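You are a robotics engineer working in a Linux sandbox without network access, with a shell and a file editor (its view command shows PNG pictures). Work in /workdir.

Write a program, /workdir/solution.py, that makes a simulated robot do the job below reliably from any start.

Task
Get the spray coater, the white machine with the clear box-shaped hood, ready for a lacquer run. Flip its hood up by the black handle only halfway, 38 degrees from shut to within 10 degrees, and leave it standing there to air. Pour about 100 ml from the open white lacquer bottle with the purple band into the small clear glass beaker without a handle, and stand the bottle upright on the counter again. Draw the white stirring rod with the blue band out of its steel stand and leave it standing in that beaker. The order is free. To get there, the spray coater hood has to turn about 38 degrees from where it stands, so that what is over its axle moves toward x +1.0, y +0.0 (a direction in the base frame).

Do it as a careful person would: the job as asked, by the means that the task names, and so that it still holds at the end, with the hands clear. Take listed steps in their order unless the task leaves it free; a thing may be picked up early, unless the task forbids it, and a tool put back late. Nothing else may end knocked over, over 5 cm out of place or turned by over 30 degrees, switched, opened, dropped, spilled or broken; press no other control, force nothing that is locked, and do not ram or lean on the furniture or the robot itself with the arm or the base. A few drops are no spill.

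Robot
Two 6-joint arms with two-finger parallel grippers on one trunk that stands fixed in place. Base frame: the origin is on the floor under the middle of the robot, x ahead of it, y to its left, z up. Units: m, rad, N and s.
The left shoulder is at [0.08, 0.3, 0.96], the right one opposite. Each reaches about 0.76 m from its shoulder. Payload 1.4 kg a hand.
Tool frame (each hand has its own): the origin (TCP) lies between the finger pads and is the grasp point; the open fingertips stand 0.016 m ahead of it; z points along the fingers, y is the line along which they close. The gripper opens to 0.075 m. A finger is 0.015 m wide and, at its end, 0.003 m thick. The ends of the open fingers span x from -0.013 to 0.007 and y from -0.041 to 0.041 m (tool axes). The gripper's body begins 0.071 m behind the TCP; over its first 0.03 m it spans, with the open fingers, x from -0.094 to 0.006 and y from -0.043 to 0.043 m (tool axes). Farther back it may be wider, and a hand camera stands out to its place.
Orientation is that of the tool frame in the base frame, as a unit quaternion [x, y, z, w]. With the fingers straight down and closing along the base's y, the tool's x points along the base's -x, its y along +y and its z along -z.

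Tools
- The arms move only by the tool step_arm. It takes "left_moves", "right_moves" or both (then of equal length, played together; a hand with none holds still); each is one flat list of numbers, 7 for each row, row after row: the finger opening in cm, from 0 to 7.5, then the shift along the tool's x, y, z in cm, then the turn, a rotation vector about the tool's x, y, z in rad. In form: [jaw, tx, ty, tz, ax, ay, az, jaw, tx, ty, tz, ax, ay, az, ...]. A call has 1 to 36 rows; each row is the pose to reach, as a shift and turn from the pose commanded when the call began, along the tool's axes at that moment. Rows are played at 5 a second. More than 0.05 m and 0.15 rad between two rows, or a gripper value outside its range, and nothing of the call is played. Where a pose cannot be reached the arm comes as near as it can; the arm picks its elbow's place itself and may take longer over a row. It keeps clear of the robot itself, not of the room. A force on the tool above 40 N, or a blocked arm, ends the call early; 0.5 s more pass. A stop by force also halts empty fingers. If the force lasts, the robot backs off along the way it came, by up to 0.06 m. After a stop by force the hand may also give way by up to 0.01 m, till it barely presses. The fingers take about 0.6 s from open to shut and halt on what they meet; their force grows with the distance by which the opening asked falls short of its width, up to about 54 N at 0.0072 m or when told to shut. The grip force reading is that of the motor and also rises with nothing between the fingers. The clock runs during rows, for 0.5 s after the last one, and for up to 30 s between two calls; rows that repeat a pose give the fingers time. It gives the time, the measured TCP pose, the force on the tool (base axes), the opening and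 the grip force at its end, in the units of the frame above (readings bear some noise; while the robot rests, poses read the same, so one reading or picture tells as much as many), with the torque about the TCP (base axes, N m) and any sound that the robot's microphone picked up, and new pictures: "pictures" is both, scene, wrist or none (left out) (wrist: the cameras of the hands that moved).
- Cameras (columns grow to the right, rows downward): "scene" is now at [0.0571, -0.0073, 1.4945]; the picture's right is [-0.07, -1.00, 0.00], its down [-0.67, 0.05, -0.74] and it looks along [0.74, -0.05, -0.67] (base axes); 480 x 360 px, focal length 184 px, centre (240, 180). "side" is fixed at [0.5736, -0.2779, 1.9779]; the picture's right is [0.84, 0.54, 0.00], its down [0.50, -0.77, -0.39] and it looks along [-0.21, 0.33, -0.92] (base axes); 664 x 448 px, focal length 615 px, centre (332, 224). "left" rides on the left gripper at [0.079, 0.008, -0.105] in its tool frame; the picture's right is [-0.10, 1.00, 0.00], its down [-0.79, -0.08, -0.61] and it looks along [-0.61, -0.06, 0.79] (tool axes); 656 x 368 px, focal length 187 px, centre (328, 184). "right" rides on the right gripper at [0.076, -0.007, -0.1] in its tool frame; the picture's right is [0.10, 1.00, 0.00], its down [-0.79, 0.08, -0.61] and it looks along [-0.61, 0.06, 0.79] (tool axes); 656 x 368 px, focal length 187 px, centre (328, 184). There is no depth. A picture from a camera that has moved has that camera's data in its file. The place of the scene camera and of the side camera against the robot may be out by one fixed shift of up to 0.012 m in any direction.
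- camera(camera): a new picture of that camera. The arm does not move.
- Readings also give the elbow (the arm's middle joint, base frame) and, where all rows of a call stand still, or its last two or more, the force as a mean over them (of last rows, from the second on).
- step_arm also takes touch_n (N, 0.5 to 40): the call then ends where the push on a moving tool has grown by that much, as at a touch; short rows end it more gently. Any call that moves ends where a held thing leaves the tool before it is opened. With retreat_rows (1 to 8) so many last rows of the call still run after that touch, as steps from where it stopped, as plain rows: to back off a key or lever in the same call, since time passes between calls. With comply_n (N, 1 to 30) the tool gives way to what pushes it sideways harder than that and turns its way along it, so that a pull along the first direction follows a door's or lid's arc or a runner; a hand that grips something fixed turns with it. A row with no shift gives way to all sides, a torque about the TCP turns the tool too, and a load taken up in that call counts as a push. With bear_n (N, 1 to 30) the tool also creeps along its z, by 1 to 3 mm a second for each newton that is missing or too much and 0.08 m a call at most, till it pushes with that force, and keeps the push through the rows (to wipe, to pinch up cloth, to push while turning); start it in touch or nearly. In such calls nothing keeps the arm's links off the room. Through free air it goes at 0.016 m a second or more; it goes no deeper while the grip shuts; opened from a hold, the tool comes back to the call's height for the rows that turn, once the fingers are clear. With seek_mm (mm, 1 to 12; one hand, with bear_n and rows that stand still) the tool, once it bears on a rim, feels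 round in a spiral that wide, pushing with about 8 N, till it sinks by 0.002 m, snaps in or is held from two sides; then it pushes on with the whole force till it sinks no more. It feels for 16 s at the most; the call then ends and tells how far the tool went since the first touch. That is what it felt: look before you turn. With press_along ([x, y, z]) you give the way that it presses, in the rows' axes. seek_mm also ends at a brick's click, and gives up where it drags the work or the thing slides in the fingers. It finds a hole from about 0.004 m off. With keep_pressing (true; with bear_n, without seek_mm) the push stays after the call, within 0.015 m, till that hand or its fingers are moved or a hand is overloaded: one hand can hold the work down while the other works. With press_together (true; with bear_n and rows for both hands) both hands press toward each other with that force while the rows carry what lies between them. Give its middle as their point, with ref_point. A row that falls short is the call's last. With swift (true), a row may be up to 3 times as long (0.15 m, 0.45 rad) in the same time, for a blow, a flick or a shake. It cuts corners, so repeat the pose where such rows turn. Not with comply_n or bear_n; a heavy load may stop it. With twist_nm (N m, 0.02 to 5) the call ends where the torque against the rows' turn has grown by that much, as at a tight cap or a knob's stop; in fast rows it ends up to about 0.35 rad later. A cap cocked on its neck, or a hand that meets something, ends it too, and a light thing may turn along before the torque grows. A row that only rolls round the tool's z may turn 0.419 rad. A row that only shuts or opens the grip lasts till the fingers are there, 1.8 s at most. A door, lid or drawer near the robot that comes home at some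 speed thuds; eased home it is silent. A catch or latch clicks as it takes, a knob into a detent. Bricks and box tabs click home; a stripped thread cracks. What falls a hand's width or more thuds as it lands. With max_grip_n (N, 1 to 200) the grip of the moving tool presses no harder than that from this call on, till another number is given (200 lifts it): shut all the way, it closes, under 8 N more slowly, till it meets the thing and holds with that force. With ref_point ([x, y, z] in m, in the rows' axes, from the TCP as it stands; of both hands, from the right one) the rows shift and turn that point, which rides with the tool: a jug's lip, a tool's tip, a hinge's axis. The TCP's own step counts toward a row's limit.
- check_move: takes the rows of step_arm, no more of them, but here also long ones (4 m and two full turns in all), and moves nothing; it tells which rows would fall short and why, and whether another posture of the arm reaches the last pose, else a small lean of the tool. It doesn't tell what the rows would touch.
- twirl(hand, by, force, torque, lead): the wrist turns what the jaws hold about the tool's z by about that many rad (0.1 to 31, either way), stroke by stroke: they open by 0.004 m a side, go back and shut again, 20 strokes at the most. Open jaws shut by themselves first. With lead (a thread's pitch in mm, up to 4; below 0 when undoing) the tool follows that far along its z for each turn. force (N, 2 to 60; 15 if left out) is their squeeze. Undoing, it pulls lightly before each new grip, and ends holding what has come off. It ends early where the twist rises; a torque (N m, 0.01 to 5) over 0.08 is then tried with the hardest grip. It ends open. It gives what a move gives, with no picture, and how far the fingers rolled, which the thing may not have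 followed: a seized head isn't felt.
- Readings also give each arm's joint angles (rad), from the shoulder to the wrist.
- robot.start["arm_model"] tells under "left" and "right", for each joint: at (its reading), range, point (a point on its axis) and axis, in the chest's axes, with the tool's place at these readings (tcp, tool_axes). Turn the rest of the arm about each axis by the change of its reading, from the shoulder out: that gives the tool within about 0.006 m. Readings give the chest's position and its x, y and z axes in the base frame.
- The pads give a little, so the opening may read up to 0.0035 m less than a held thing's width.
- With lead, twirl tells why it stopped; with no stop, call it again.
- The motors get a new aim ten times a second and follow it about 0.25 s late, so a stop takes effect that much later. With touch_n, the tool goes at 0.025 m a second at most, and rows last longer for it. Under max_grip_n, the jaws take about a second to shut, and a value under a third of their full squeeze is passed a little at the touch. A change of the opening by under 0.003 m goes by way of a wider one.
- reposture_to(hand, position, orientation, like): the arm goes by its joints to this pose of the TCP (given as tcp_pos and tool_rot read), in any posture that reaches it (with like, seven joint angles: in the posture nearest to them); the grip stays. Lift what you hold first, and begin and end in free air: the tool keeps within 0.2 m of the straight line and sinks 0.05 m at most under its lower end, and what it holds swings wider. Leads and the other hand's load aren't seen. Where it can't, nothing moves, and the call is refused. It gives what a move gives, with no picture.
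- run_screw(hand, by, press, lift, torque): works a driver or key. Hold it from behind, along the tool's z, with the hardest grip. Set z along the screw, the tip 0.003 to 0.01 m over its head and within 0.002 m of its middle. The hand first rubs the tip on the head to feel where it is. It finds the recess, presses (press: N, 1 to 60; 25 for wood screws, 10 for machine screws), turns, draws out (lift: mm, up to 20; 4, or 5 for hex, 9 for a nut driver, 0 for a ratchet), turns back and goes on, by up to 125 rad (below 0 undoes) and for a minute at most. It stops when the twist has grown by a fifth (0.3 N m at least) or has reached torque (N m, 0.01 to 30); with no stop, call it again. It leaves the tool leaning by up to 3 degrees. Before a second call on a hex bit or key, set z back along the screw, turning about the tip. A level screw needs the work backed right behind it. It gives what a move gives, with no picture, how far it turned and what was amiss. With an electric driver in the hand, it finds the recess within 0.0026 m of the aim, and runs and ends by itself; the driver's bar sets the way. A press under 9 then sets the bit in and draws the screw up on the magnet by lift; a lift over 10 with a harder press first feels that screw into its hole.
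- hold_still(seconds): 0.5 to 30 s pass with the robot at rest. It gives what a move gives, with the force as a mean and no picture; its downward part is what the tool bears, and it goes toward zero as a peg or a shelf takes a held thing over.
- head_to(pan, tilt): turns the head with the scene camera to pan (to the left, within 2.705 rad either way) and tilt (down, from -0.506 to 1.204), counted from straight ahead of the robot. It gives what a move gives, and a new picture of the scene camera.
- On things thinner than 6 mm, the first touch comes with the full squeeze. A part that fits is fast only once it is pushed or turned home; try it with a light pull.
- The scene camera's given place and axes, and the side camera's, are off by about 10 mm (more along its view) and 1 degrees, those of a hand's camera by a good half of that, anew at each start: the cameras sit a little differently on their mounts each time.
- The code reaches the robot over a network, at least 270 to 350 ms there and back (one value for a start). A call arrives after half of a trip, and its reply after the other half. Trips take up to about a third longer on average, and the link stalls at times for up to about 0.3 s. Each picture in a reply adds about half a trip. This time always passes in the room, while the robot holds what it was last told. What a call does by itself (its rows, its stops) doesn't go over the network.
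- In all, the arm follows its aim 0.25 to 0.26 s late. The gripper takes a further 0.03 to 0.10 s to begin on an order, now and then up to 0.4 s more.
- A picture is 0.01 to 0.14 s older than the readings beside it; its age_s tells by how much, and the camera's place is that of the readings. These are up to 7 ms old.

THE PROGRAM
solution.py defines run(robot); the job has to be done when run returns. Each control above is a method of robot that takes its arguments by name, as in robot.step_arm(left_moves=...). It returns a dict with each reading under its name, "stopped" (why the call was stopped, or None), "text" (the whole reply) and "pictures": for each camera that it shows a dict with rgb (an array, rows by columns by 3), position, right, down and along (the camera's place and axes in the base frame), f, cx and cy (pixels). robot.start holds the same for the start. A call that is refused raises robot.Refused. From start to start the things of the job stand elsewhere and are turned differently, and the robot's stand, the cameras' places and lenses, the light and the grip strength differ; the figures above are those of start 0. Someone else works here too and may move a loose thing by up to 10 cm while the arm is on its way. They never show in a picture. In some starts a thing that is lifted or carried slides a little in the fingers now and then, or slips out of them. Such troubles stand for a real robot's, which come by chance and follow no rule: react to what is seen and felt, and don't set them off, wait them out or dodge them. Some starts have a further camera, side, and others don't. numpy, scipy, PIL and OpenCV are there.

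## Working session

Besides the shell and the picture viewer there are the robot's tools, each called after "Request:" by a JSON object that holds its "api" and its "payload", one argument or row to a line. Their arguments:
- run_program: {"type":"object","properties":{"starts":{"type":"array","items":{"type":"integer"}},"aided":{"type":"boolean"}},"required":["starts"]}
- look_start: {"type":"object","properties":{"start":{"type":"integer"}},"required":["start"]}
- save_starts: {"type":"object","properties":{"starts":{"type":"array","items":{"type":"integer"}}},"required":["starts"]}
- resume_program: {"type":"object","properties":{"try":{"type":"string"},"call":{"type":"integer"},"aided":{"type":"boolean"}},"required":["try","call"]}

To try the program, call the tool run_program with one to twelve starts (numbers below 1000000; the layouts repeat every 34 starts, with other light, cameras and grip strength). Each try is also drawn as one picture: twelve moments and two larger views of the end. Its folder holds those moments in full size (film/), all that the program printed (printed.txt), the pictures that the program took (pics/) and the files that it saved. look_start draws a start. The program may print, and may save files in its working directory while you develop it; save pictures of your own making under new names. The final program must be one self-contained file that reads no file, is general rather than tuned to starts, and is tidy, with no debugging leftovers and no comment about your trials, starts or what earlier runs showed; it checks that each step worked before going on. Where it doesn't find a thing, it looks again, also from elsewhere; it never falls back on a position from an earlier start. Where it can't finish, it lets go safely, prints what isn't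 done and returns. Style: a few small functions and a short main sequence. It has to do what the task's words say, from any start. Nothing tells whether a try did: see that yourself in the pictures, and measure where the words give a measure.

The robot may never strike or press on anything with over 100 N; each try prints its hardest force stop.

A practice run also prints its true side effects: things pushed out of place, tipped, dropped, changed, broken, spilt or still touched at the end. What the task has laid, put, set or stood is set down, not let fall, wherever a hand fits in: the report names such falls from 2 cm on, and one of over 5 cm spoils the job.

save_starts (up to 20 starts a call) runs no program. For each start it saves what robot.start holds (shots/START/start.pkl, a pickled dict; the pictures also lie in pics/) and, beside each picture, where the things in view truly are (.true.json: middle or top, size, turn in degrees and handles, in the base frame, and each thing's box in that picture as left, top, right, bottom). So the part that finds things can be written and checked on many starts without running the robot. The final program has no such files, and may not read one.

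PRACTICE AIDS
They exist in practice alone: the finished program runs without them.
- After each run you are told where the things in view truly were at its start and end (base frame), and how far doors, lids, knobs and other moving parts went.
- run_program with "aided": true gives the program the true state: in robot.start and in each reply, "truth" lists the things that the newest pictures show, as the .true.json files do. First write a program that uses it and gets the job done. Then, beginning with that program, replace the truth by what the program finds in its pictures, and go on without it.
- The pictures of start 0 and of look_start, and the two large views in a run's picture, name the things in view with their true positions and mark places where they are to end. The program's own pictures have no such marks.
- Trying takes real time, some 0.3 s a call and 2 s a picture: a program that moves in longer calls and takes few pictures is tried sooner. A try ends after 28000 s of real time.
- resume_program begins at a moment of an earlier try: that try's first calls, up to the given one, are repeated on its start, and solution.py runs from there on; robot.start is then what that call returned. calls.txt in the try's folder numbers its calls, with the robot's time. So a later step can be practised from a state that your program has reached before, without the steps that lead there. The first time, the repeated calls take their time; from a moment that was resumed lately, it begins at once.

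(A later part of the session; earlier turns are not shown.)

View /tmp/a.png

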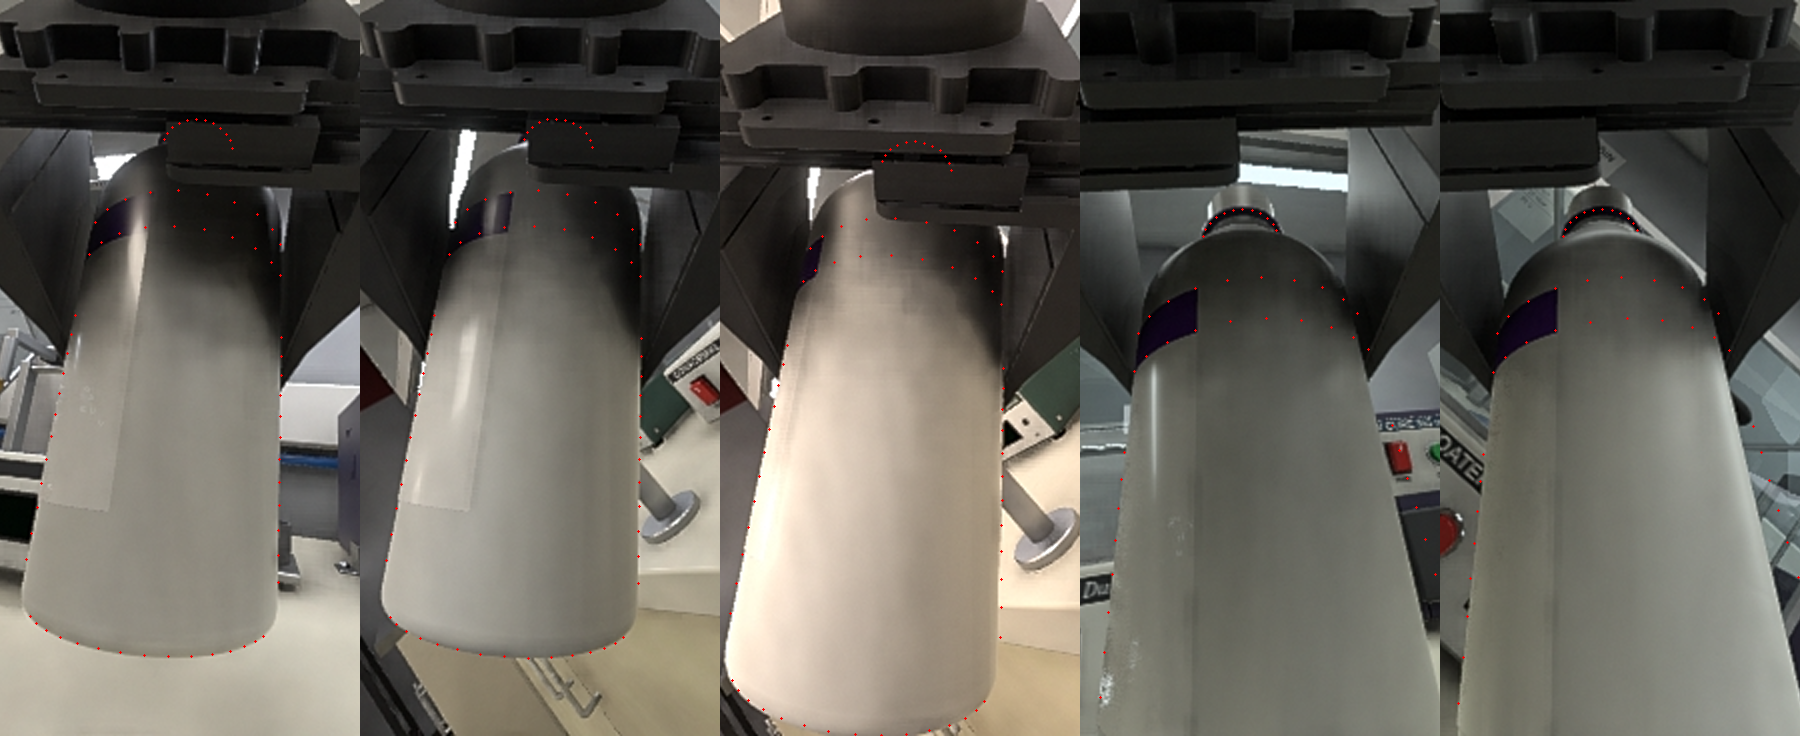

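```bash
cd /workdir/dev; ls; wc -l s/*.py; cat s/a_geo.py s/b_view.py s/c_models.py
```

```text
base.py
build.sh
devlog.py
e1.py
e2.py
e3.py
e4.py
fake.py
hs.py
kin.py
lab.py
mk.sh
mont.py
ns.py
per.py
pl.py
pt.py
s
s_016
sub.py
summ.py
t1.py
t10.py
t11.py
t2.py
t20.py
t21.py
t22.py
t23.py
t24.py
t25.py
t26.py
t27.py
t28.py
t29.py
t3.py
t30.py
t31.py
t32.py
t33.py
t34.py
t35.py
t36.py
t37.py
t38.py
t39.py
t4.py
t40.py
t41.py
t42.py
t43.py
t44.py
t45.py
t46.py
t47.py
t48.py
t5.py
t50.py
t51.py
t52.py
t53.py
t54.py
t55.py
t56.py
t57.py
t58.py
t59.py
t6.py
t60.py
t61.py
t62.py
t63.py
t64.py
t65.py
t66.py
t67.py
t68.py
t69.py
t7.py
t70.py
t71.py
t72.py
t73.py
t8.py
t9.py
vis.py
wp.py
x1.py
x2.py
x3.py
   54 s/a_geo.py
   81 s/b_view.py
  181 s/c_models.py
  109 s/d_plan.py
  230 s/e_hand.py
  301 s/f_steps.py
  956 total
import re
from functools import partial
from itertools import product

import cv2
import numpy as np
from scipy.spatial.transform import Rotation

X, Y, Z = np.eye(3)
COUNTER, OPEN = 0.9, 0.075
HOOD_ANGLE = 38
HOOD_WEIGHT, HOOD_DRAG = 4, 6  # N at the handle
STIFFNESS = np.array([80, 80, 80, 10, 10, 10])  # N m / rad
LEVEL = 0.0315  # of 100 ml in the beaker

BOTTLE_R, BOTTLE_H, NECK_R = 0.036, 0.188, 0.0135
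BEAKER_R, BEAKER_H = 0.034, 0.095
ROD_R, ROD_L, STAND_H = 0.004, 0.2, 0.075
HANDLE, HINGE = np.array([0, 0, 0.198]), np.array([0.317, 0, 0.268])


def unit(a):
    return a / np.maximum(np.linalg.norm(a, axis=-1, keepdims=True), 1e-9)


def rot(vector):
    return Rotation.from_rotvec(vector).as_matrix()


def rotvec(matrix):
    return Rotation.from_matrix(matrix).as_rotvec()


def turn(axis, degrees):
    return rot(np.radians(degrees) * axis)


def heading(azimuth):
    return turn(Z, azimuth) @ X


def tool(azimuth, pitch, roll=0):
    """Orientation of a hand that points to azimuth, pitched down; roll 0 has its camera below."""
    return turn(Z, azimuth) @ turn(Y, 90 + pitch) @ turn(Z, roll)


def between(poses, step, angle):
    """The poses after the first, filled in so that no step is longer than this (m, rad)."""
    filled = []
    for (p, R), (q, S) in zip(poses, poses[1:]):
        w = rotvec(R.T @ S)
        n = int(max(np.linalg.norm(q - p) / step, np.linalg.norm(w) / angle)) + 1
        filled += [(p + (q - p) * k / n, R @ rot(w * k / n)) for k in range(1, n + 1)]
    return filled


# Colours as weights on the logarithm of red, green and blue.
DARK, RED, BLUE, PURPLE = (-1 / 3, -1 / 3, -1 / 3), (1, -1, 0), (-1, 0, 1), (0.4, -1, 0.6)


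class View:
    """One picture with its camera. Its measures take strokes: rows of points in the room."""

    def __init__(self, picture):
        self.rgb, self.f = picture["rgb"], picture["f"]
        self.centre = np.array([picture["cx"], picture["cy"]]) - 0.5
        self.p = np.array(picture["position"], float)
        self.R = rot(rotvec(np.c_[picture["right"], picture["down"], picture["along"]]))
        self.channels = {}

    def project(self, points):
        d = (points - self.p) @ self.R
        return self.centre + self.f * d[..., :2] / np.maximum(d[..., 2:], 1e-3)

    def sample(self, colour, pixels):
        if colour not in self.channels:
            self.channels[colour] = np.log(self.rgb + np.float32(15)) @ np.float32(colour)
        return cv2.remap(self.channels[colour], np.float32(pixels), None, cv2.INTER_LINEAR, None, cv2.BORDER_CONSTANT, np.nan)

    def across(self, colour, stroke, offsets):
        """The colour at these distances (pixels) to the left of a stroke."""
        pixels = self.project(stroke)
        left = unit(np.gradient(pixels, axis=-2))[..., ::-1] * (1, -1)
        return [self.sample(colour, pixels + offset * left) for offset in offsets]

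    def edge(self, colour, stroke, scale):
        """From -1 to 1 at each point: how much more of the colour lies left of the stroke than right."""
        left, right = self.across(colour, stroke, (1.1, -1.1))
        return np.nan_to_num(np.tanh((left - right) / scale))

    def ridge(self, colour, stroke, scale, width=1.5):
        """From 0 to 1 at each point: how much more of the colour lies on the stroke than on both sides."""
        left, middle, right = self.across(colour, stroke, (width, 0, -width))
        return np.nan_to_num(np.tanh(np.maximum(middle - np.maximum(left, right), 0) / scale))

    def level(self):
        """Turns the camera so that the picture's straight lines run along the room's axes."""
        grey = cv2.createCLAHE(2.0, (4, 4)).apply(cv2.cvtColor(self.rgb, cv2.COLOR_RGB2GRAY))
        ends = cv2.createLineSegmentDetector().detect(grey)[0].reshape(-1, 2, 2)
        length = np.linalg.norm(ends[:, 0] - ends[:, 1], axis=1)
        ends, length = ends[length > 15], length[length > 15]
        rays = np.dstack([(ends - self.centre) / self.f, np.ones((len(ends), 2))]) @ self.R.T
        planes = unit(np.cross(rays[:, 0], rays[:, 1]))
        turns = rot(np.radians(grid([8] * 3, [1] * 3)))
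        misfit = np.abs(planes @ turns.transpose(0, 2, 1)).min(-1)
        Q = turns[(np.exp(-(misfit / 0.015) ** 2) @ length).argmax()]
        for width in (0.02, 0.015, 0.01, 0.01, 0.008, 0.008):
            normals = planes @ Q.T
            axes = np.eye(3)[np.abs(normals).argmin(1)]
            misfit, J = (normals * axes).sum(1), np.cross(normals, axes)
            weighted = J.T * length * np.exp(-(misfit / width) ** 2)
            Q = rot(-np.linalg.solve(weighted @ J + np.eye(3), weighted @ misfit)) @ Q
        self.R = Q @ self.R
        return Q


def grid(spans, steps):
    axes = [step * np.arange(-round(span / step), round(span / step) + 1) for span, step in zip(spans, steps)]
    return np.stack(np.meshgrid(*axes), -1).reshape(-1, len(axes))


def search(score, guess, spans, step):
    """The best score within spans of the guess, and its place: a grid, then its best peaks refined."""
    steps = np.ones(len(spans)) * step
    places = guess + grid(spans, steps)
    scores = np.concatenate([score(part) for part in np.array_split(places, len(places) // 3000 + 1)])
    around, peaks = grid(2 * steps * (np.array(spans) > 0), steps), []
    for _ in range(4):
        best = places[scores.argmax()]
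        scores[(np.abs(places - best) < 2.5 * steps).all(1)] = -np.inf
        for size in (0.5, 0.25, 0.25, 0.12, 0.06):
            fine = score(best + size * around)
            best = best + size * around[fine.argmax()]
        peaks.append((fine.max(), best))
    return max(peaks, key=lambda peak: peak[0])


def line(start, end, n):
    return np.linspace(start, end, n + 2, axis=-2)[..., 1:-1, :]


def sides(corners, n):
    corners = np.array(corners) / 1000
    return [line(a, b, n) for a, b in zip(corners, np.roll(corners, -1, 0))]


def panel_box(x, left, right, low, high, n):
    return sides([(x, left, low), (x, right, low), (x, right, high), (x, left, high)], n)


def button(y):
    a = np.linspace(0, 2 * np.pi, 10, endpoint=False)
    return np.c_[np.full(10, 17.7), y - 9.5 * np.cos(a), 46.8 + 9.5 * np.sin(a)] / 1000


def around(view, places, height, radius, angle, n, axis=Z):
    """A stroke on round things standing at places. Each of height, radius and angle is a number or
    (from, to); angle 0 faces the camera, -1 and 1 are the left and right outline."""
    height, radius, angle = (np.linspace(*np.broadcast_to(v, 2), n)[:, None] for v in (height, radius, angle))
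    axis = np.asarray(axis)[..., None, :]
    right = np.cross(axis, view.p - places[:, None])
    angle = angle * np.arccos(np.minimum(radius / np.linalg.norm(right, axis=-1, keepdims=True), 0.5))
    right = unit(right)
    return places[:, None] + height * axis + radius * (np.cos(angle) * np.cross(right, axis) + np.sin(angle) * right)


def outline(view, places, height, radius, n, axis=Z):
    """Both sides of round things, each with the thing on its left."""
    return [around(view, places, height, radius, 1, n, axis), around(view, places, height, radius, -1, n, axis)[:, ::-1]]


def either_way(edge):
    """For an outline that may be lighter or darker than what lies behind it."""
    return np.abs(edge.reshape(len(edge), -1, 3).mean(-1)).repeat(3, 1)


def mean(parts):
    return np.concatenate(parts, -1).mean(-1)


def both(a, b):
    return np.sqrt(np.maximum(a, 0) * np.maximum(b, 0))


def coater_score(view, places):
    """Display, name strip, switch, buttons and blue bed. The coater's place is under the shut hood's handle."""
    at = places[:, None]
    dark = panel_box(22, -1.6, -107.8, 31.6, 61.6, 8) + panel_box(22, 158, -158, 73.6, 84.7, 12)[::2]
    red = panel_box(18, 143, 121.7, 31.5, 63.3, 3) + [button(34), button(84)[::-1]]
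    blue = sides([(64.5, 89, 92), (64.5, -89, 92), (202, -89, 92), (202, 89, 92)], 6)
    return mean([view.edge(colour, at + stroke, scale) for colour, strokes, scale in
                 ((DARK, dark, 1.5), (RED, red, 0.7), (BLUE, blue, 0.5)) for stroke in strokes])


def hood_score(view, coater, angles):
    """The black handle: two stems, and a bar that ends at them."""
    width = 0.009 * view.f / np.linalg.norm(coater + HANDLE - view.p)

    def dark(start, end, n):
        stroke = (HANDLE - HINGE + line(start, end, n)) @ rot(np.radians(-angles) * Y)
        return view.ridge(DARK, coater + HINGE + stroke, 0.5, width)

    stems = [dark((0.012, y, 0), (0.03, y, 0), 3) for y in (-0.05, 0.05)]
    beyond = [dark(0.058 * side, 0.09 * side, 5) for side in (Y, -Y)]
    return mean([dark(-0.045 * Y, 0.045 * Y, 12), *stems]) - mean(beyond)


def band(ring):
    return [ring(0.1045, BOTTLE_R, (-0.85, 0.85), 10), ring(0.117, BOTTLE_R, (0.85, -0.85), 10)]


def bottle_score(view, places):
    """From above: the outline, the band, the plain shoulder, the collar and the dark mouth."""
    ring = partial(around, view, places)
    body = outline(view, places, (0.012, 0.128), BOTTLE_R, 9) + [ring(0.001, 0.0335, (-0.8, 0.8), 6)]
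    body += outline(view, places, (0.143, 0.164), (0.0315, 0.0165), 3)
    plain = [ring(0.126, BOTTLE_R, (-0.7, 0.7), 5), ring(0.15, 0.026, (-0.6, 0.6), 5), ring((0.122, 0.158), (BOTTLE_R, 0.021), 0, 5)]
    neck = ring(0.1716, 0.0148, (-1, 1), 12)
    return mean([either_way(view.edge(DARK, s, 0.25)) for s in body] + [view.edge(PURPLE, s, 0.2) for s in band(ring)]
                + [0.5 - np.abs(view.edge(DARK, s, 0.25)) for s in plain]
                + [view.ridge(DARK, neck, 0.3), view.ridge(PURPLE, neck, 0.1), view.edge(DARK, ring(BOTTLE_H, 0.0114, (-2, 1.7), 12), 0.6)])


def near_bottle_score(view, places):
    """From close by: both outlines, the dark collar over a plain shoulder, and the band if it is on this side."""
    ring = partial(around, view, places)
    body = outline(view, places, (0.045, 0.128), BOTTLE_R, 9)
    shoulder = outline(view, places, (0.143, 0.164), (0.0315, 0.0165), 6)
    flanks = [mean([either_way(view.edge(DARK, s, 0.15)) for s in flank]) for flank in zip(body, shoulder)]
    collar = mean([view.ridge(DARK, ring(0.1716, 0.0148, (-0.9, 0.9), 12), 0.6, 3)])
    rough = mean([np.abs(view.edge(DARK, ring(*at, (-0.7, 0.7), 6), 0.15)) for at in ((0.126, BOTTLE_R), (0.15, 0.026))])
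    return both(both(*flanks), collar * (1 - rough)) + 0.15 * mean([view.edge(PURPLE, s, 0.2) for s in band(ring)])


def held_bottle_score(view, places, axis):
    """As much of the bottle as the hand that holds it sees: its foot or its collar, by where it is held."""
    ring = partial(around, view, places, axis=axis)
    body = outline(view, places, (0.012, 0.085), BOTTLE_R, 12, axis)
    foot = mean([either_way(view.edge(DARK, ring(0.001, 0.0335, (-0.8, 0.8), 15), 0.2))])
    collar = mean([view.ridge(DARK, ring(0.1716, 0.0148, (-0.9, 0.9), 12), 0.6, 3)])
    return (mean([either_way(view.edge(DARK, s, 0.2)) for s in body]) + np.maximum(foot, collar)
            + mean([view.edge(PURPLE, s, 0.2) for s in band(ring)])) / 3


def beaker_base(view, places, scale):
    """The ring in the beaker's bottom, or the lacquer that covers it."""
    width = max(1.5, 0.0045 * view.f / np.linalg.norm(places[0] - view.p))
    ring = view.ridge(DARK, around(view, places, 0.001, 0.0235, (-2, 2), 32), scale, width)
    lacquer = outline(view, places, (0.004, 0.02), 0.033, 5) + [around(view, places, 0.003, 0.033, (-0.9, 0.9), 16)]
    return np.maximum(mean([ring]), mean([view.edge(PURPLE, s, 0.15) for s in lacquer]))


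def beaker_score(view, places):
    """From above, the rim shows as a dark ring."""
    rim = view.ridge(DARK, around(view, places, 0.0945, 0.0344, (-2, 2), 32), 0.2)
    return both(mean([rim]), beaker_base(view, places, 0.2))


def near_beaker_score(view, places):
    """From close by, the walls show."""
    walls = [mean([np.abs(view.edge(DARK, s, 0.15))]) for s in outline(view, places, (0.005, 0.065), 0.0343, 12)]
    return both(np.minimum(*walls), beaker_base(view, places, 0.1))


def lacquer_level(view, place):
    """How high the purple reaches on the beaker's far wall, from the bottom up."""
    heights = np.arange(-0.006, 0.08, 0.0005)
    wall = view.project(around(view, place + heights[:, None] * Z, 0, 0.0325, (1.3, 2.7), 24))
    counter = view.project(around(view, place[None], 0, 0.045, (-1.2, 1.2), 24))
    wet = [view.sample(colour, wall) > np.nanmedian(view.sample(colour, counter)) + least
           for colour, least in ((PURPLE, 0.06), ((0, -1, 1), 0.06), (RED, -0.01))]
    filled = np.cumsum(np.all(wet, 0).mean(1) - 0.35)
    return max(heights[filled.argmax()], 0) if filled.max() > 2 else 0


def rod_score(view, places, axis=Z):
    """The rod whose lower end is at places."""
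    blue = outline(view, places, (0.179, 0.192), ROD_R, 6, axis)
    blue += [around(view, places, 0.177, ROD_R, (-0.4, 0.4), 4, axis), around(view, places, 0.194, ROD_R, (0.4, -0.4), 4, axis)]
    shaft = outline(view, places, (0.075, 0.165), ROD_R, 6, axis)
    return mean([view.edge(BLUE, s, 0.5) for s in blue] + [either_way(view.edge(DARK, s, 0.25)) for s in shaft])


def stand_score(view, places):
    """The steel stand with the rod in it."""
    tube = outline(view, places, (0.015, 0.065), 0.01, 8)
    foot = around(view, places, 0.005, 0.028, (-1.4, 1.4), 16)
    stand = mean([view.edge(DARK, s, 0.4) for s in tube] + [view.edge(BLUE, foot, 0.15)])
    return both(stand, rod_score(view, places + 0.008 * Z))


def near_stand_score(view, places):
    """From close by, the tube's mouth shows and the stand's foot does not."""
    tube = [view.edge(DARK, s, 0.3) for s in outline(view, places, (0.035, 0.07), 0.01, 8)]
    mouth = view.ridge(DARK, around(view, places, STAND_H, 0.0055, (-1, 1), 8), 0.3, 2.5)
    return both(mean(tube + [mouth]), rod_score(view, places + 0.008 * Z))


def leaning_rod_score(view, beaker, tops):
    """The rod that stands in the beaker with its top at tops."""
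    axis = unit(tops - beaker - 0.04 * Z)
    return rod_score(view, tops - ROD_L * axis, axis)


# For each thing its model and the least score that counts as seeing it.
FROM_ABOVE = {"bottle": (bottle_score, 0.32), "beaker": (beaker_score, 0.34), "rod": (stand_score, 0.36)}
FROM_CLOSE = {"bottle": (near_bottle_score, 0.45), "beaker": (near_beaker_score, 0.45), "rod": (near_stand_score, 0.4)}

FINGER = np.array([(-42.4, 37.5, -32.7), (-8.8, 37.5, 16.3), (3.2, 37.5, 16.2), (4, 40, 16.4),
                   (6.9, 43.1, -14.4), (8, 50.7, -35.7)]) / 1000


def finger_score(view, shifts):
    """The outline of the open fingers, in the tool's frame."""
    return mean([-side * view.edge(DARK, line(a, b, n) * (1, side, 1) - shifts[:, None], 1.2)
                 for side in (1, -1) for a, b, n in zip(FINGER, FINGER[1:], (14, 3, 2, 9, 8))])
```

```bash
cd /workdir/dev; cat s/d_plan.py s/e_hand.py
```

```text
# Balls (x, y, z, radius) that fill half of a hand, and (height, radius) that fill a carried thing.
FINGER_BALLS = np.array([(-3, 2, 10, 7), (-8, 4, -8, 12), (-4, 7, -35, 13), (-30, 7, -35, 13), (-8, 12, -62, 16),
                         (-44, 12, -60, 16), (-80, 12, -64, 16)]) / 1000
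BODY_BALLS = np.array([(-18, 22, -93, 26), (-70, 22, -93, 26), (-44, 0, -125, 34), (-44, 0, -170, 40),
                       (-44, 0, -215, 50), (82, 0, -110, 22), (35, 0, -125, 15)]) / 1000
LOAD_BALLS = {"bottle": np.array([(25, 42), (55, 37), (85, 37), (120, 37), (155, 24), (178, 16)]) / 1000,
              "rod": np.c_[np.linspace(0, ROD_L, 11), np.full(11, 0.008)]}


# Boxes from the coater's place: the counter, the coater, its neighbours, and the clutter in front of those.
FIXED_BOXES = [((-0.2, -2, -1), (1, 2, 0)), ((0.012, -0.168, 0), (0.33, 0.168, 0.09)),
               ((0.04, 0.2, 0), (1, 2, 0.25)), ((0.1, -2, 0), (1, -0.17, 0.27)),
               ((-0.12, 0.36, 0), (1, 2, 0.05)), ((-0.15, 0.45, 0), (1, 2, 0.15)), ((-0.09, -2, 0), (1, -0.315, 0.03))]
HOOD_BOXES = [((0.032, -0.162, 0.09), (0.32, 0.162, 0.27)), ((-0.005, -0.055, 0.193), (0.035, 0.055, 0.203))]
# The loose things as posts (radius, height).
POSTS = {"bottle": [(BOTTLE_R, 0.15), (0.017, BOTTLE_H)], "beaker": [(BEAKER_R + 0.003, BEAKER_H)],
         "stand": [(0.028, 0.008), (0.01, STAND_H)], "rod": [(0.005, ROD_L + 0.01)]}


class Grip:
    """How a long thing sits in a hand: its lower end in the tool's frame, and the hand's pitch when it is upright."""

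    def __init__(self, name, height, pitch, jaw):
        self.name, self.pitch, self.jaw = name, pitch, jaw
        self.foot = -height * self.axis

    @property
    def axis(self):
        return Z @ tool(0, self.pitch)

    def pose(self, foot, azimuth, lean=np.eye(3)):
        """The hand's pose that puts the thing's lower end there."""
        R = lean @ tool(azimuth, self.pitch)
        return foot - R @ self.foot, R


def backed(pose, distance):
    return pose[0] - distance * pose[1][:, 2], pose[1]


def box(points, low, high):
    outside = np.maximum(np.array(low) - points, points - np.array(high))
    return np.linalg.norm(np.maximum(outside, 0), axis=-1) + np.minimum(outside.max(-1), 0)


def post(points, radius, height):
    return box(np.stack([np.hypot(points[..., 0], points[..., 1]), points[..., 2]], -1), (-1, -1), (radius, height))


def distances(places, hood, points):
    """From points to the trunk, the counter, the machines and the loose things."""
    at = points - places["coater"]
    on_hood = (at - HINGE) @ turn(Y, hood) + HINGE
    found = {"fixed": np.min([post(points, 0.07, 1.6)] + [box(at, *corners) for corners in FIXED_BOXES], 0),
             "hood": np.min([box(on_hood, *corners) for corners in HOOD_BOXES], 0)}
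    for name, posts in POSTS.items():
        if name in places:
            found[name] = np.min([post(points - places[name], *size) for size in posts], 0)
    return found


class Arm:
    """An arm's joints. The methods take many poses at once."""

    def __init__(self, start, side):
        model = start["arm_model"][side]
        free = np.ptp(model["range"], axis=1) > 0
        self.at, self.span, self.points, self.axes = (np.array(model[k])[free] for k in ("at", "range", "point", "axis"))
        self.chest, self.tcp, self.tool = start["chest position"], model["tcp"], np.transpose(model["tool_axes"])

    def forward(self, q):
        """Position, orientation and how both change with each joint."""
        M, t, pivots, hinges = np.tile(np.eye(3), (len(q), 1, 1)), self.chest, [], []
        for point, axis, angle in zip(self.points, self.axes, (q - self.at).T):
            pivots.append(M @ point + t)
            hinges.append(M @ axis)
            M = M @ rot(angle[:, None] * axis)
            t = pivots[-1] - M @ point
        p, hinges = M @ self.tcp + t, np.stack(hinges, 1)
        return p, M @ self.tool, np.concatenate([np.cross(hinges, p[:, None] - np.stack(pivots, 1)), 0.2 * hinges], -1)

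    def solve(self, p, R):
        """The joint angles, and the room (m) left to their ends and to a stretched elbow: below zero out of reach."""
        q = np.tile(self.at, (len(p), 1))
        for _ in range(20):
            at, S, J = self.forward(q)
            error = np.c_[p - at, 0.2 * rotvec(R @ S.swapaxes(1, 2))]
            step = np.linalg.solve(J @ J.swapaxes(1, 2) + 1e-4 * np.eye(6), J @ error[..., None])[..., 0]
            q = np.clip(q + step / np.maximum(1, np.abs(step).max(1, keepdims=True) / 0.4), *self.span.T)
        room = np.c_[0.15 * (q - self.span[:, 0]), 0.15 * (self.span[:, 1] - q), 0.066 * np.maximum(q[:, 2] - 0.25, 0) ** 2]
        return q, room.min(1) - 3 * np.linalg.norm(error, axis=1)

    def strain(self, p, R, forces):
        """The aims under which the soft joints stand at these poses and push with these forces (N)."""
        q = self.solve(p, R)[0]
        torques = (self.forward(q)[2][..., :3] * forces[:, None]).sum(-1)
        return self.forward(q + torques / STIFFNESS)[:2]


def best(options, margins, purpose=None):
    """The option that keeps farthest from things and from the joints' ends, over the fewest poses."""
    rated = [(margins(*option), option) for option in options]
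    room, option = min(rated, key=lambda pair: (np.exp(-pair[0] / 0.006) + 0.001).sum())
    if purpose: note("plan", purpose, [getattr(o, "side", getattr(o, "pitch", o)) for o in option if not isinstance(o, list)], "room", round(1000 * room.min()))  #DEV
    if purpose and room.min() < 0:
        raise Trouble(f"there is no room to {purpose}")
    return option


class Trouble(Exception):
    """A step did not go as planned."""


class Hand:
    """One arm. It is given poses in the room; its camera tells how its readings differ from those."""

    def __init__(self, bench, side):
        self.bench, self.robot, self.side = bench, bench.robot, side
        self.arm, self.sign = Arm(self.robot.start, side), 1 if side == "left" else -1
        self.shift, self.twist = np.zeros(3), np.eye(3)
        self.jaw, self.grip = OPEN, None
        self.read(self.robot.start)
        self.aim = self.p, self.R
        view = View(self.robot.start["pictures"][side])
        view.p, view.R = self.R.T @ (view.p - self.p), self.R.T @ view.R
        self.camera = view.p + search(partial(finger_score, view), np.zeros(3), [0.02] * 3, 0.002)[1], view.R

    def read(self, reply):
        self.p = np.array(reply[f"{self.side}_tcp_pos"])
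        self.R = Rotation.from_quat(reply[f"{self.side}_tool_rot"]).as_matrix()
        self.opening = reply[f"{self.side}_opening"]

    @property
    def pose(self):
        return self.p + self.shift, self.twist @ self.R

    @property
    def lag(self):
        """How far the soft arm is commanded beyond where it is."""
        return self.aim[0] - self.p, self.aim[1] @ self.R.T

    def play(self, aims, **options):
        for first in range(0, len(aims), 36):
            part, (p, R) = aims[first:first + 36], self.aim
            rows = [float(v) for q, S in part for v in (100 * self.jaw, *100 * (q - p) @ R, *rotvec(R.T @ S))]
            try:
                reply = self.robot.step_arm(**{f"{self.side}_moves": rows}, **options)
            except self.robot.Refused as refusal:
                raise Trouble(refusal) from None
            self.read(reply)
            self.aim = part[-1]
            trace(self, reply)  #DEV
            if reply["stopped"]:
                self.aim = self.p, self.R
            if self.grip and self.opening < self.grip.jaw / 2:
                name, self.grip = self.grip.name, None
                raise Trouble(f"the {name} slipped out of the fingers")
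            if reply["stopped"]:
                raise Trouble(reply["stopped"])
            if short := re.search(r"as far as the arm can: rows? (\d+)", reply["text"]):
                self.aim = part[int(short[1]) - 1]
                raise Trouble(f"the {self.side} arm fell short")
        return reply

    def move(self, *way, pace=0.02, loose=False):
        """Through these poses at pace (m a row). Unless loose, the arm's present lag is made up for."""
        lag, sag = (np.zeros(3), np.eye(3)) if loose else self.lag
        aims = [(p - self.shift + lag, sag @ self.twist.T @ R) for p, R in way]
        self.play(between([self.aim] + aims, pace, 3.3 * pace))

    def set_jaw(self, jaw, force=200):
        self.jaw = jaw
        self.play([self.aim] * 3, max_grip_n=force)

    def margins(self, way, grip=None, jaw=None, skip=()):
        """For each pose, the room (m) that is left to things or, counted alike, to the joints' ends."""
        p, R = map(np.array, zip(*way))
        half = np.r_[FINGER_BALLS + (0, (grip.jaw if jaw is None else jaw) / 2, 0, 0), BODY_BALLS]
        balls = np.r_[half, half * (1, -1, 1, 1)]
        if grip:
            shape, skip = LOAD_BALLS[grip.name], (*skip, grip.name)
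            balls = np.r_[balls, np.c_[grip.foot + shape[:, :1] * grip.axis, shape[:, 1]]]
        points = p[:, None] + balls[:, :3] @ R.transpose(0, 2, 1)
        found = distances(self.bench.places, self.bench.hood, points)
        gaps = np.min([d - balls[:, 3] for name, d in found.items() if name not in skip], (0, 2))
        return np.minimum(gaps, self.arm.solve(p - self.shift, self.twist.T @ R)[1])

    def travel(self, goal):
        """To the goal: straight, or drawn back and raised where things are in the way."""
        ways = [[self.pose, goal]]
        for x, z in product((1, 0.42, 0.36, 0.3), (0, 1.1, 1.17, 1.25)):
            via = [(np.array([min(p[0], x), p[1], max(p[2], z)]), R) for p, R in ways[0]]
            ways += [[self.pose, *through, goal] for through in (via, via[:1], via[1:])]
        here = self.margins([self.pose], self.grip, self.jaw)
        way, = best([[way] for way in ways],
                    lambda way: self.margins(between(way, 0.02, 0.15), self.grip, self.jaw) - np.minimum(here - 0.005, 0), "move")
        self.move(*way[1:], pace=0.02 if self.grip else 0.04, loose=not self.grip)

    def park(self):
        """Out of the head's view of the counter."""
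        goal = np.array([0.25, 0.4 * self.sign, 1.08]), tool(-15 * self.sign, self.grip.pitch if self.grip else 45)
        if np.linalg.norm(self.pose[0] - goal[0]) > 0.05:
            self.travel(goal)
            self.shift, self.twist = np.zeros(3), np.eye(3)
            if not self.grip and np.linalg.norm(self.lag[0]) > 0.012:
                self.aim = self.p, self.R

    def picture(self, rest=1):
        """A picture after so many rows at rest, with its camera in the tool's frame."""
        view = View(self.play([self.aim] * rest, pictures="wrist")["pictures"][self.side])
        view.p, view.R = self.camera
        return view

    def look(self, rest=1, settle=True):
        """A picture with its camera in the room. To settle is to correct the hand's pose by it."""
        view = self.picture(rest)
        if self.grip and self.grip.name == "bottle":
            self.check_grip(view)
        if settle:
            view.R = self.R @ self.camera[1]
            self.twist = view.level()
        p, R = self.pose
        view.p, view.R = p + R @ self.camera[0], R @ self.camera[1]
        if settle:
            self.shift = self.shift + self.bench.register(view)
        note("look", self.side, "shift", 1000 * self.shift, "twist", np.degrees(rotvec(self.twist)))  #DEV
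        return view

    def check_grip(self, view):
        """Follows the bottle where it slides or turns between the fingers."""
        grip = self.grip
        height = -grip.foot @ grip.axis

        def placed(fits):
            axis = -np.sin(10 * fits[:, 2:]) * Z - np.cos(10 * fits[:, 2:]) * X
            return fits[:, :1] * X + fits[:, 1:2] * Z - height * axis, axis

        guess = np.r_[(grip.foot + height * grip.axis)[::2], np.radians(grip.pitch) / 10]
        score, fit = search(lambda fits: held_bottle_score(view, *placed(fits)), guess, (0.024, 0.014, 0.024), 0.002)
        note("held", round(float(score), 2), 1000 * placed(fit[None])[0][0], np.degrees(10 * fit[2]).round(1))  #DEV
        if score > 0.45:
            grip.foot, grip.pitch = placed(fit[None])[0][0], np.degrees(10 * fit[2])

    def find(self, name, view, span=0.03, sights=FROM_CLOSE):
        """Corrects a thing's place by this view."""
        model, least = sights[name]
        score, place = search(partial(model, view), self.bench.places[name], (span, span, min(span, 0.021)), 0.003)
        note("find", name, round(float(score), 2), 1000 * (place - self.bench.places[name]))  #DEV
        if score < least:
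            self.bench.spot(view, {name})
            raise Trouble(f"the {name} is no longer where it was")
        self.bench.places[name] = place

    def let_go(self, jaw, away=0.075):
        """Takes the strain off the arm, opens and draws back."""
        p, R = self.pose
        self.move((p, R), pace=0.01, loose=True)
        self.grip = None
        self.set_jaw(jaw)
        self.move(backed((p, R), 0.01), backed((p, R), away), pace=0.012, loose=True)


class Bench:
    """The robot's hands, and where it has seen the things."""

    def __init__(self, robot):
        self.robot, self.places, self.hood, self.level = robot, {}, 0, 0
        self.hands = [Hand(self, side) for side in ("left", "right")]

    def head_views(self):
        for pan, tilt in ((0, 0.8), (0.35, 0.9), (-0.35, 0.9)):
            view = View(self.robot.head_to(pan=pan, tilt=tilt)["pictures"]["scene"])
            view.level()
            yield view

    def find_coater(self):
        for view in self.head_views():
            _, place = search(partial(coater_score, view), np.array([0.65, 0, COUNTER]), (0.2, 0.45, 0), 0.005)
            score, place = search(partial(coater_score, view), place, (0.04, 0.02, 0.04), 0.004)
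            if score > 0.4:
                self.places["coater"] = np.r_[place[:2], COUNTER]
                return
        raise Trouble("the spray coater could not be found")

    def register(self, view):
        """Shifts the view's camera so that it sees the coater at its place, and returns the shift."""
        score, place = search(partial(coater_score, view), self.places["coater"], [0.045] * 3, 0.003)
        note("coater", round(float(score), 2))  #DEV
        shift = (self.places["coater"] - place) * (score > 0.3)
        view.p = view.p + shift
        return shift

    def views(self):
        for view in self.head_views():
            self.register(view)
            yield view
        for hand in self.hands:
            if not hand.grip:
                hand.travel((np.array([0.3, 0.15 * hand.sign, 1.16]), tool(-15 * hand.sign, 50)))
            view = hand.look()
            hand.park()
            yield view

    def spot(self, view, names):
        """Seeks these things all over the counter and returns those that it saw."""
        seen = set()
        if "hood" in names:
            score, (angle,) = search(partial(hood_score, view, self.places["coater"]), np.array([38.0]), [42], 0.25)
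            note("spot hood", round(float(score), 2), angle.round(1))  #DEV
            if score > 0.5:
                self.hood = angle
                seen.add("hood")
        for name in names & set(FROM_ABOVE):
            model, least = FROM_ABOVE[name]
            middle = self.places["coater"] * (1, 0, 1) - 0.08 * X
            score, place = search(partial(model, view), middle, (0.13, 0.45, 0), 0.004)
            note("spot", name, round(float(score), 2), 1000 * place)  #DEV
            if score > least:
                self.places[name] = place
                seen.add(name)
        if "rod" in seen:
            self.places["stand"] = self.places["rod"]
        return seen

    def survey(self, *needed):
        """Looks for all things, with the hands out of the way, and from elsewhere too for the needed ones."""
        for hand in self.hands:
            hand.park()
        missing = {"hood", *FROM_ABOVE} - {hand.grip.name for hand in self.hands if hand.grip}
        for view in self.views():
            missing -= self.spot(view, missing)
            if not missing & set(needed):
                return
        raise Trouble(f"the {' and the '.join(missing & set(needed))} could not be found")

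    def handle(self, angle):
        return self.places["coater"] + HINGE + turn(Y, angle) @ (HANDLE - HINGE)
```

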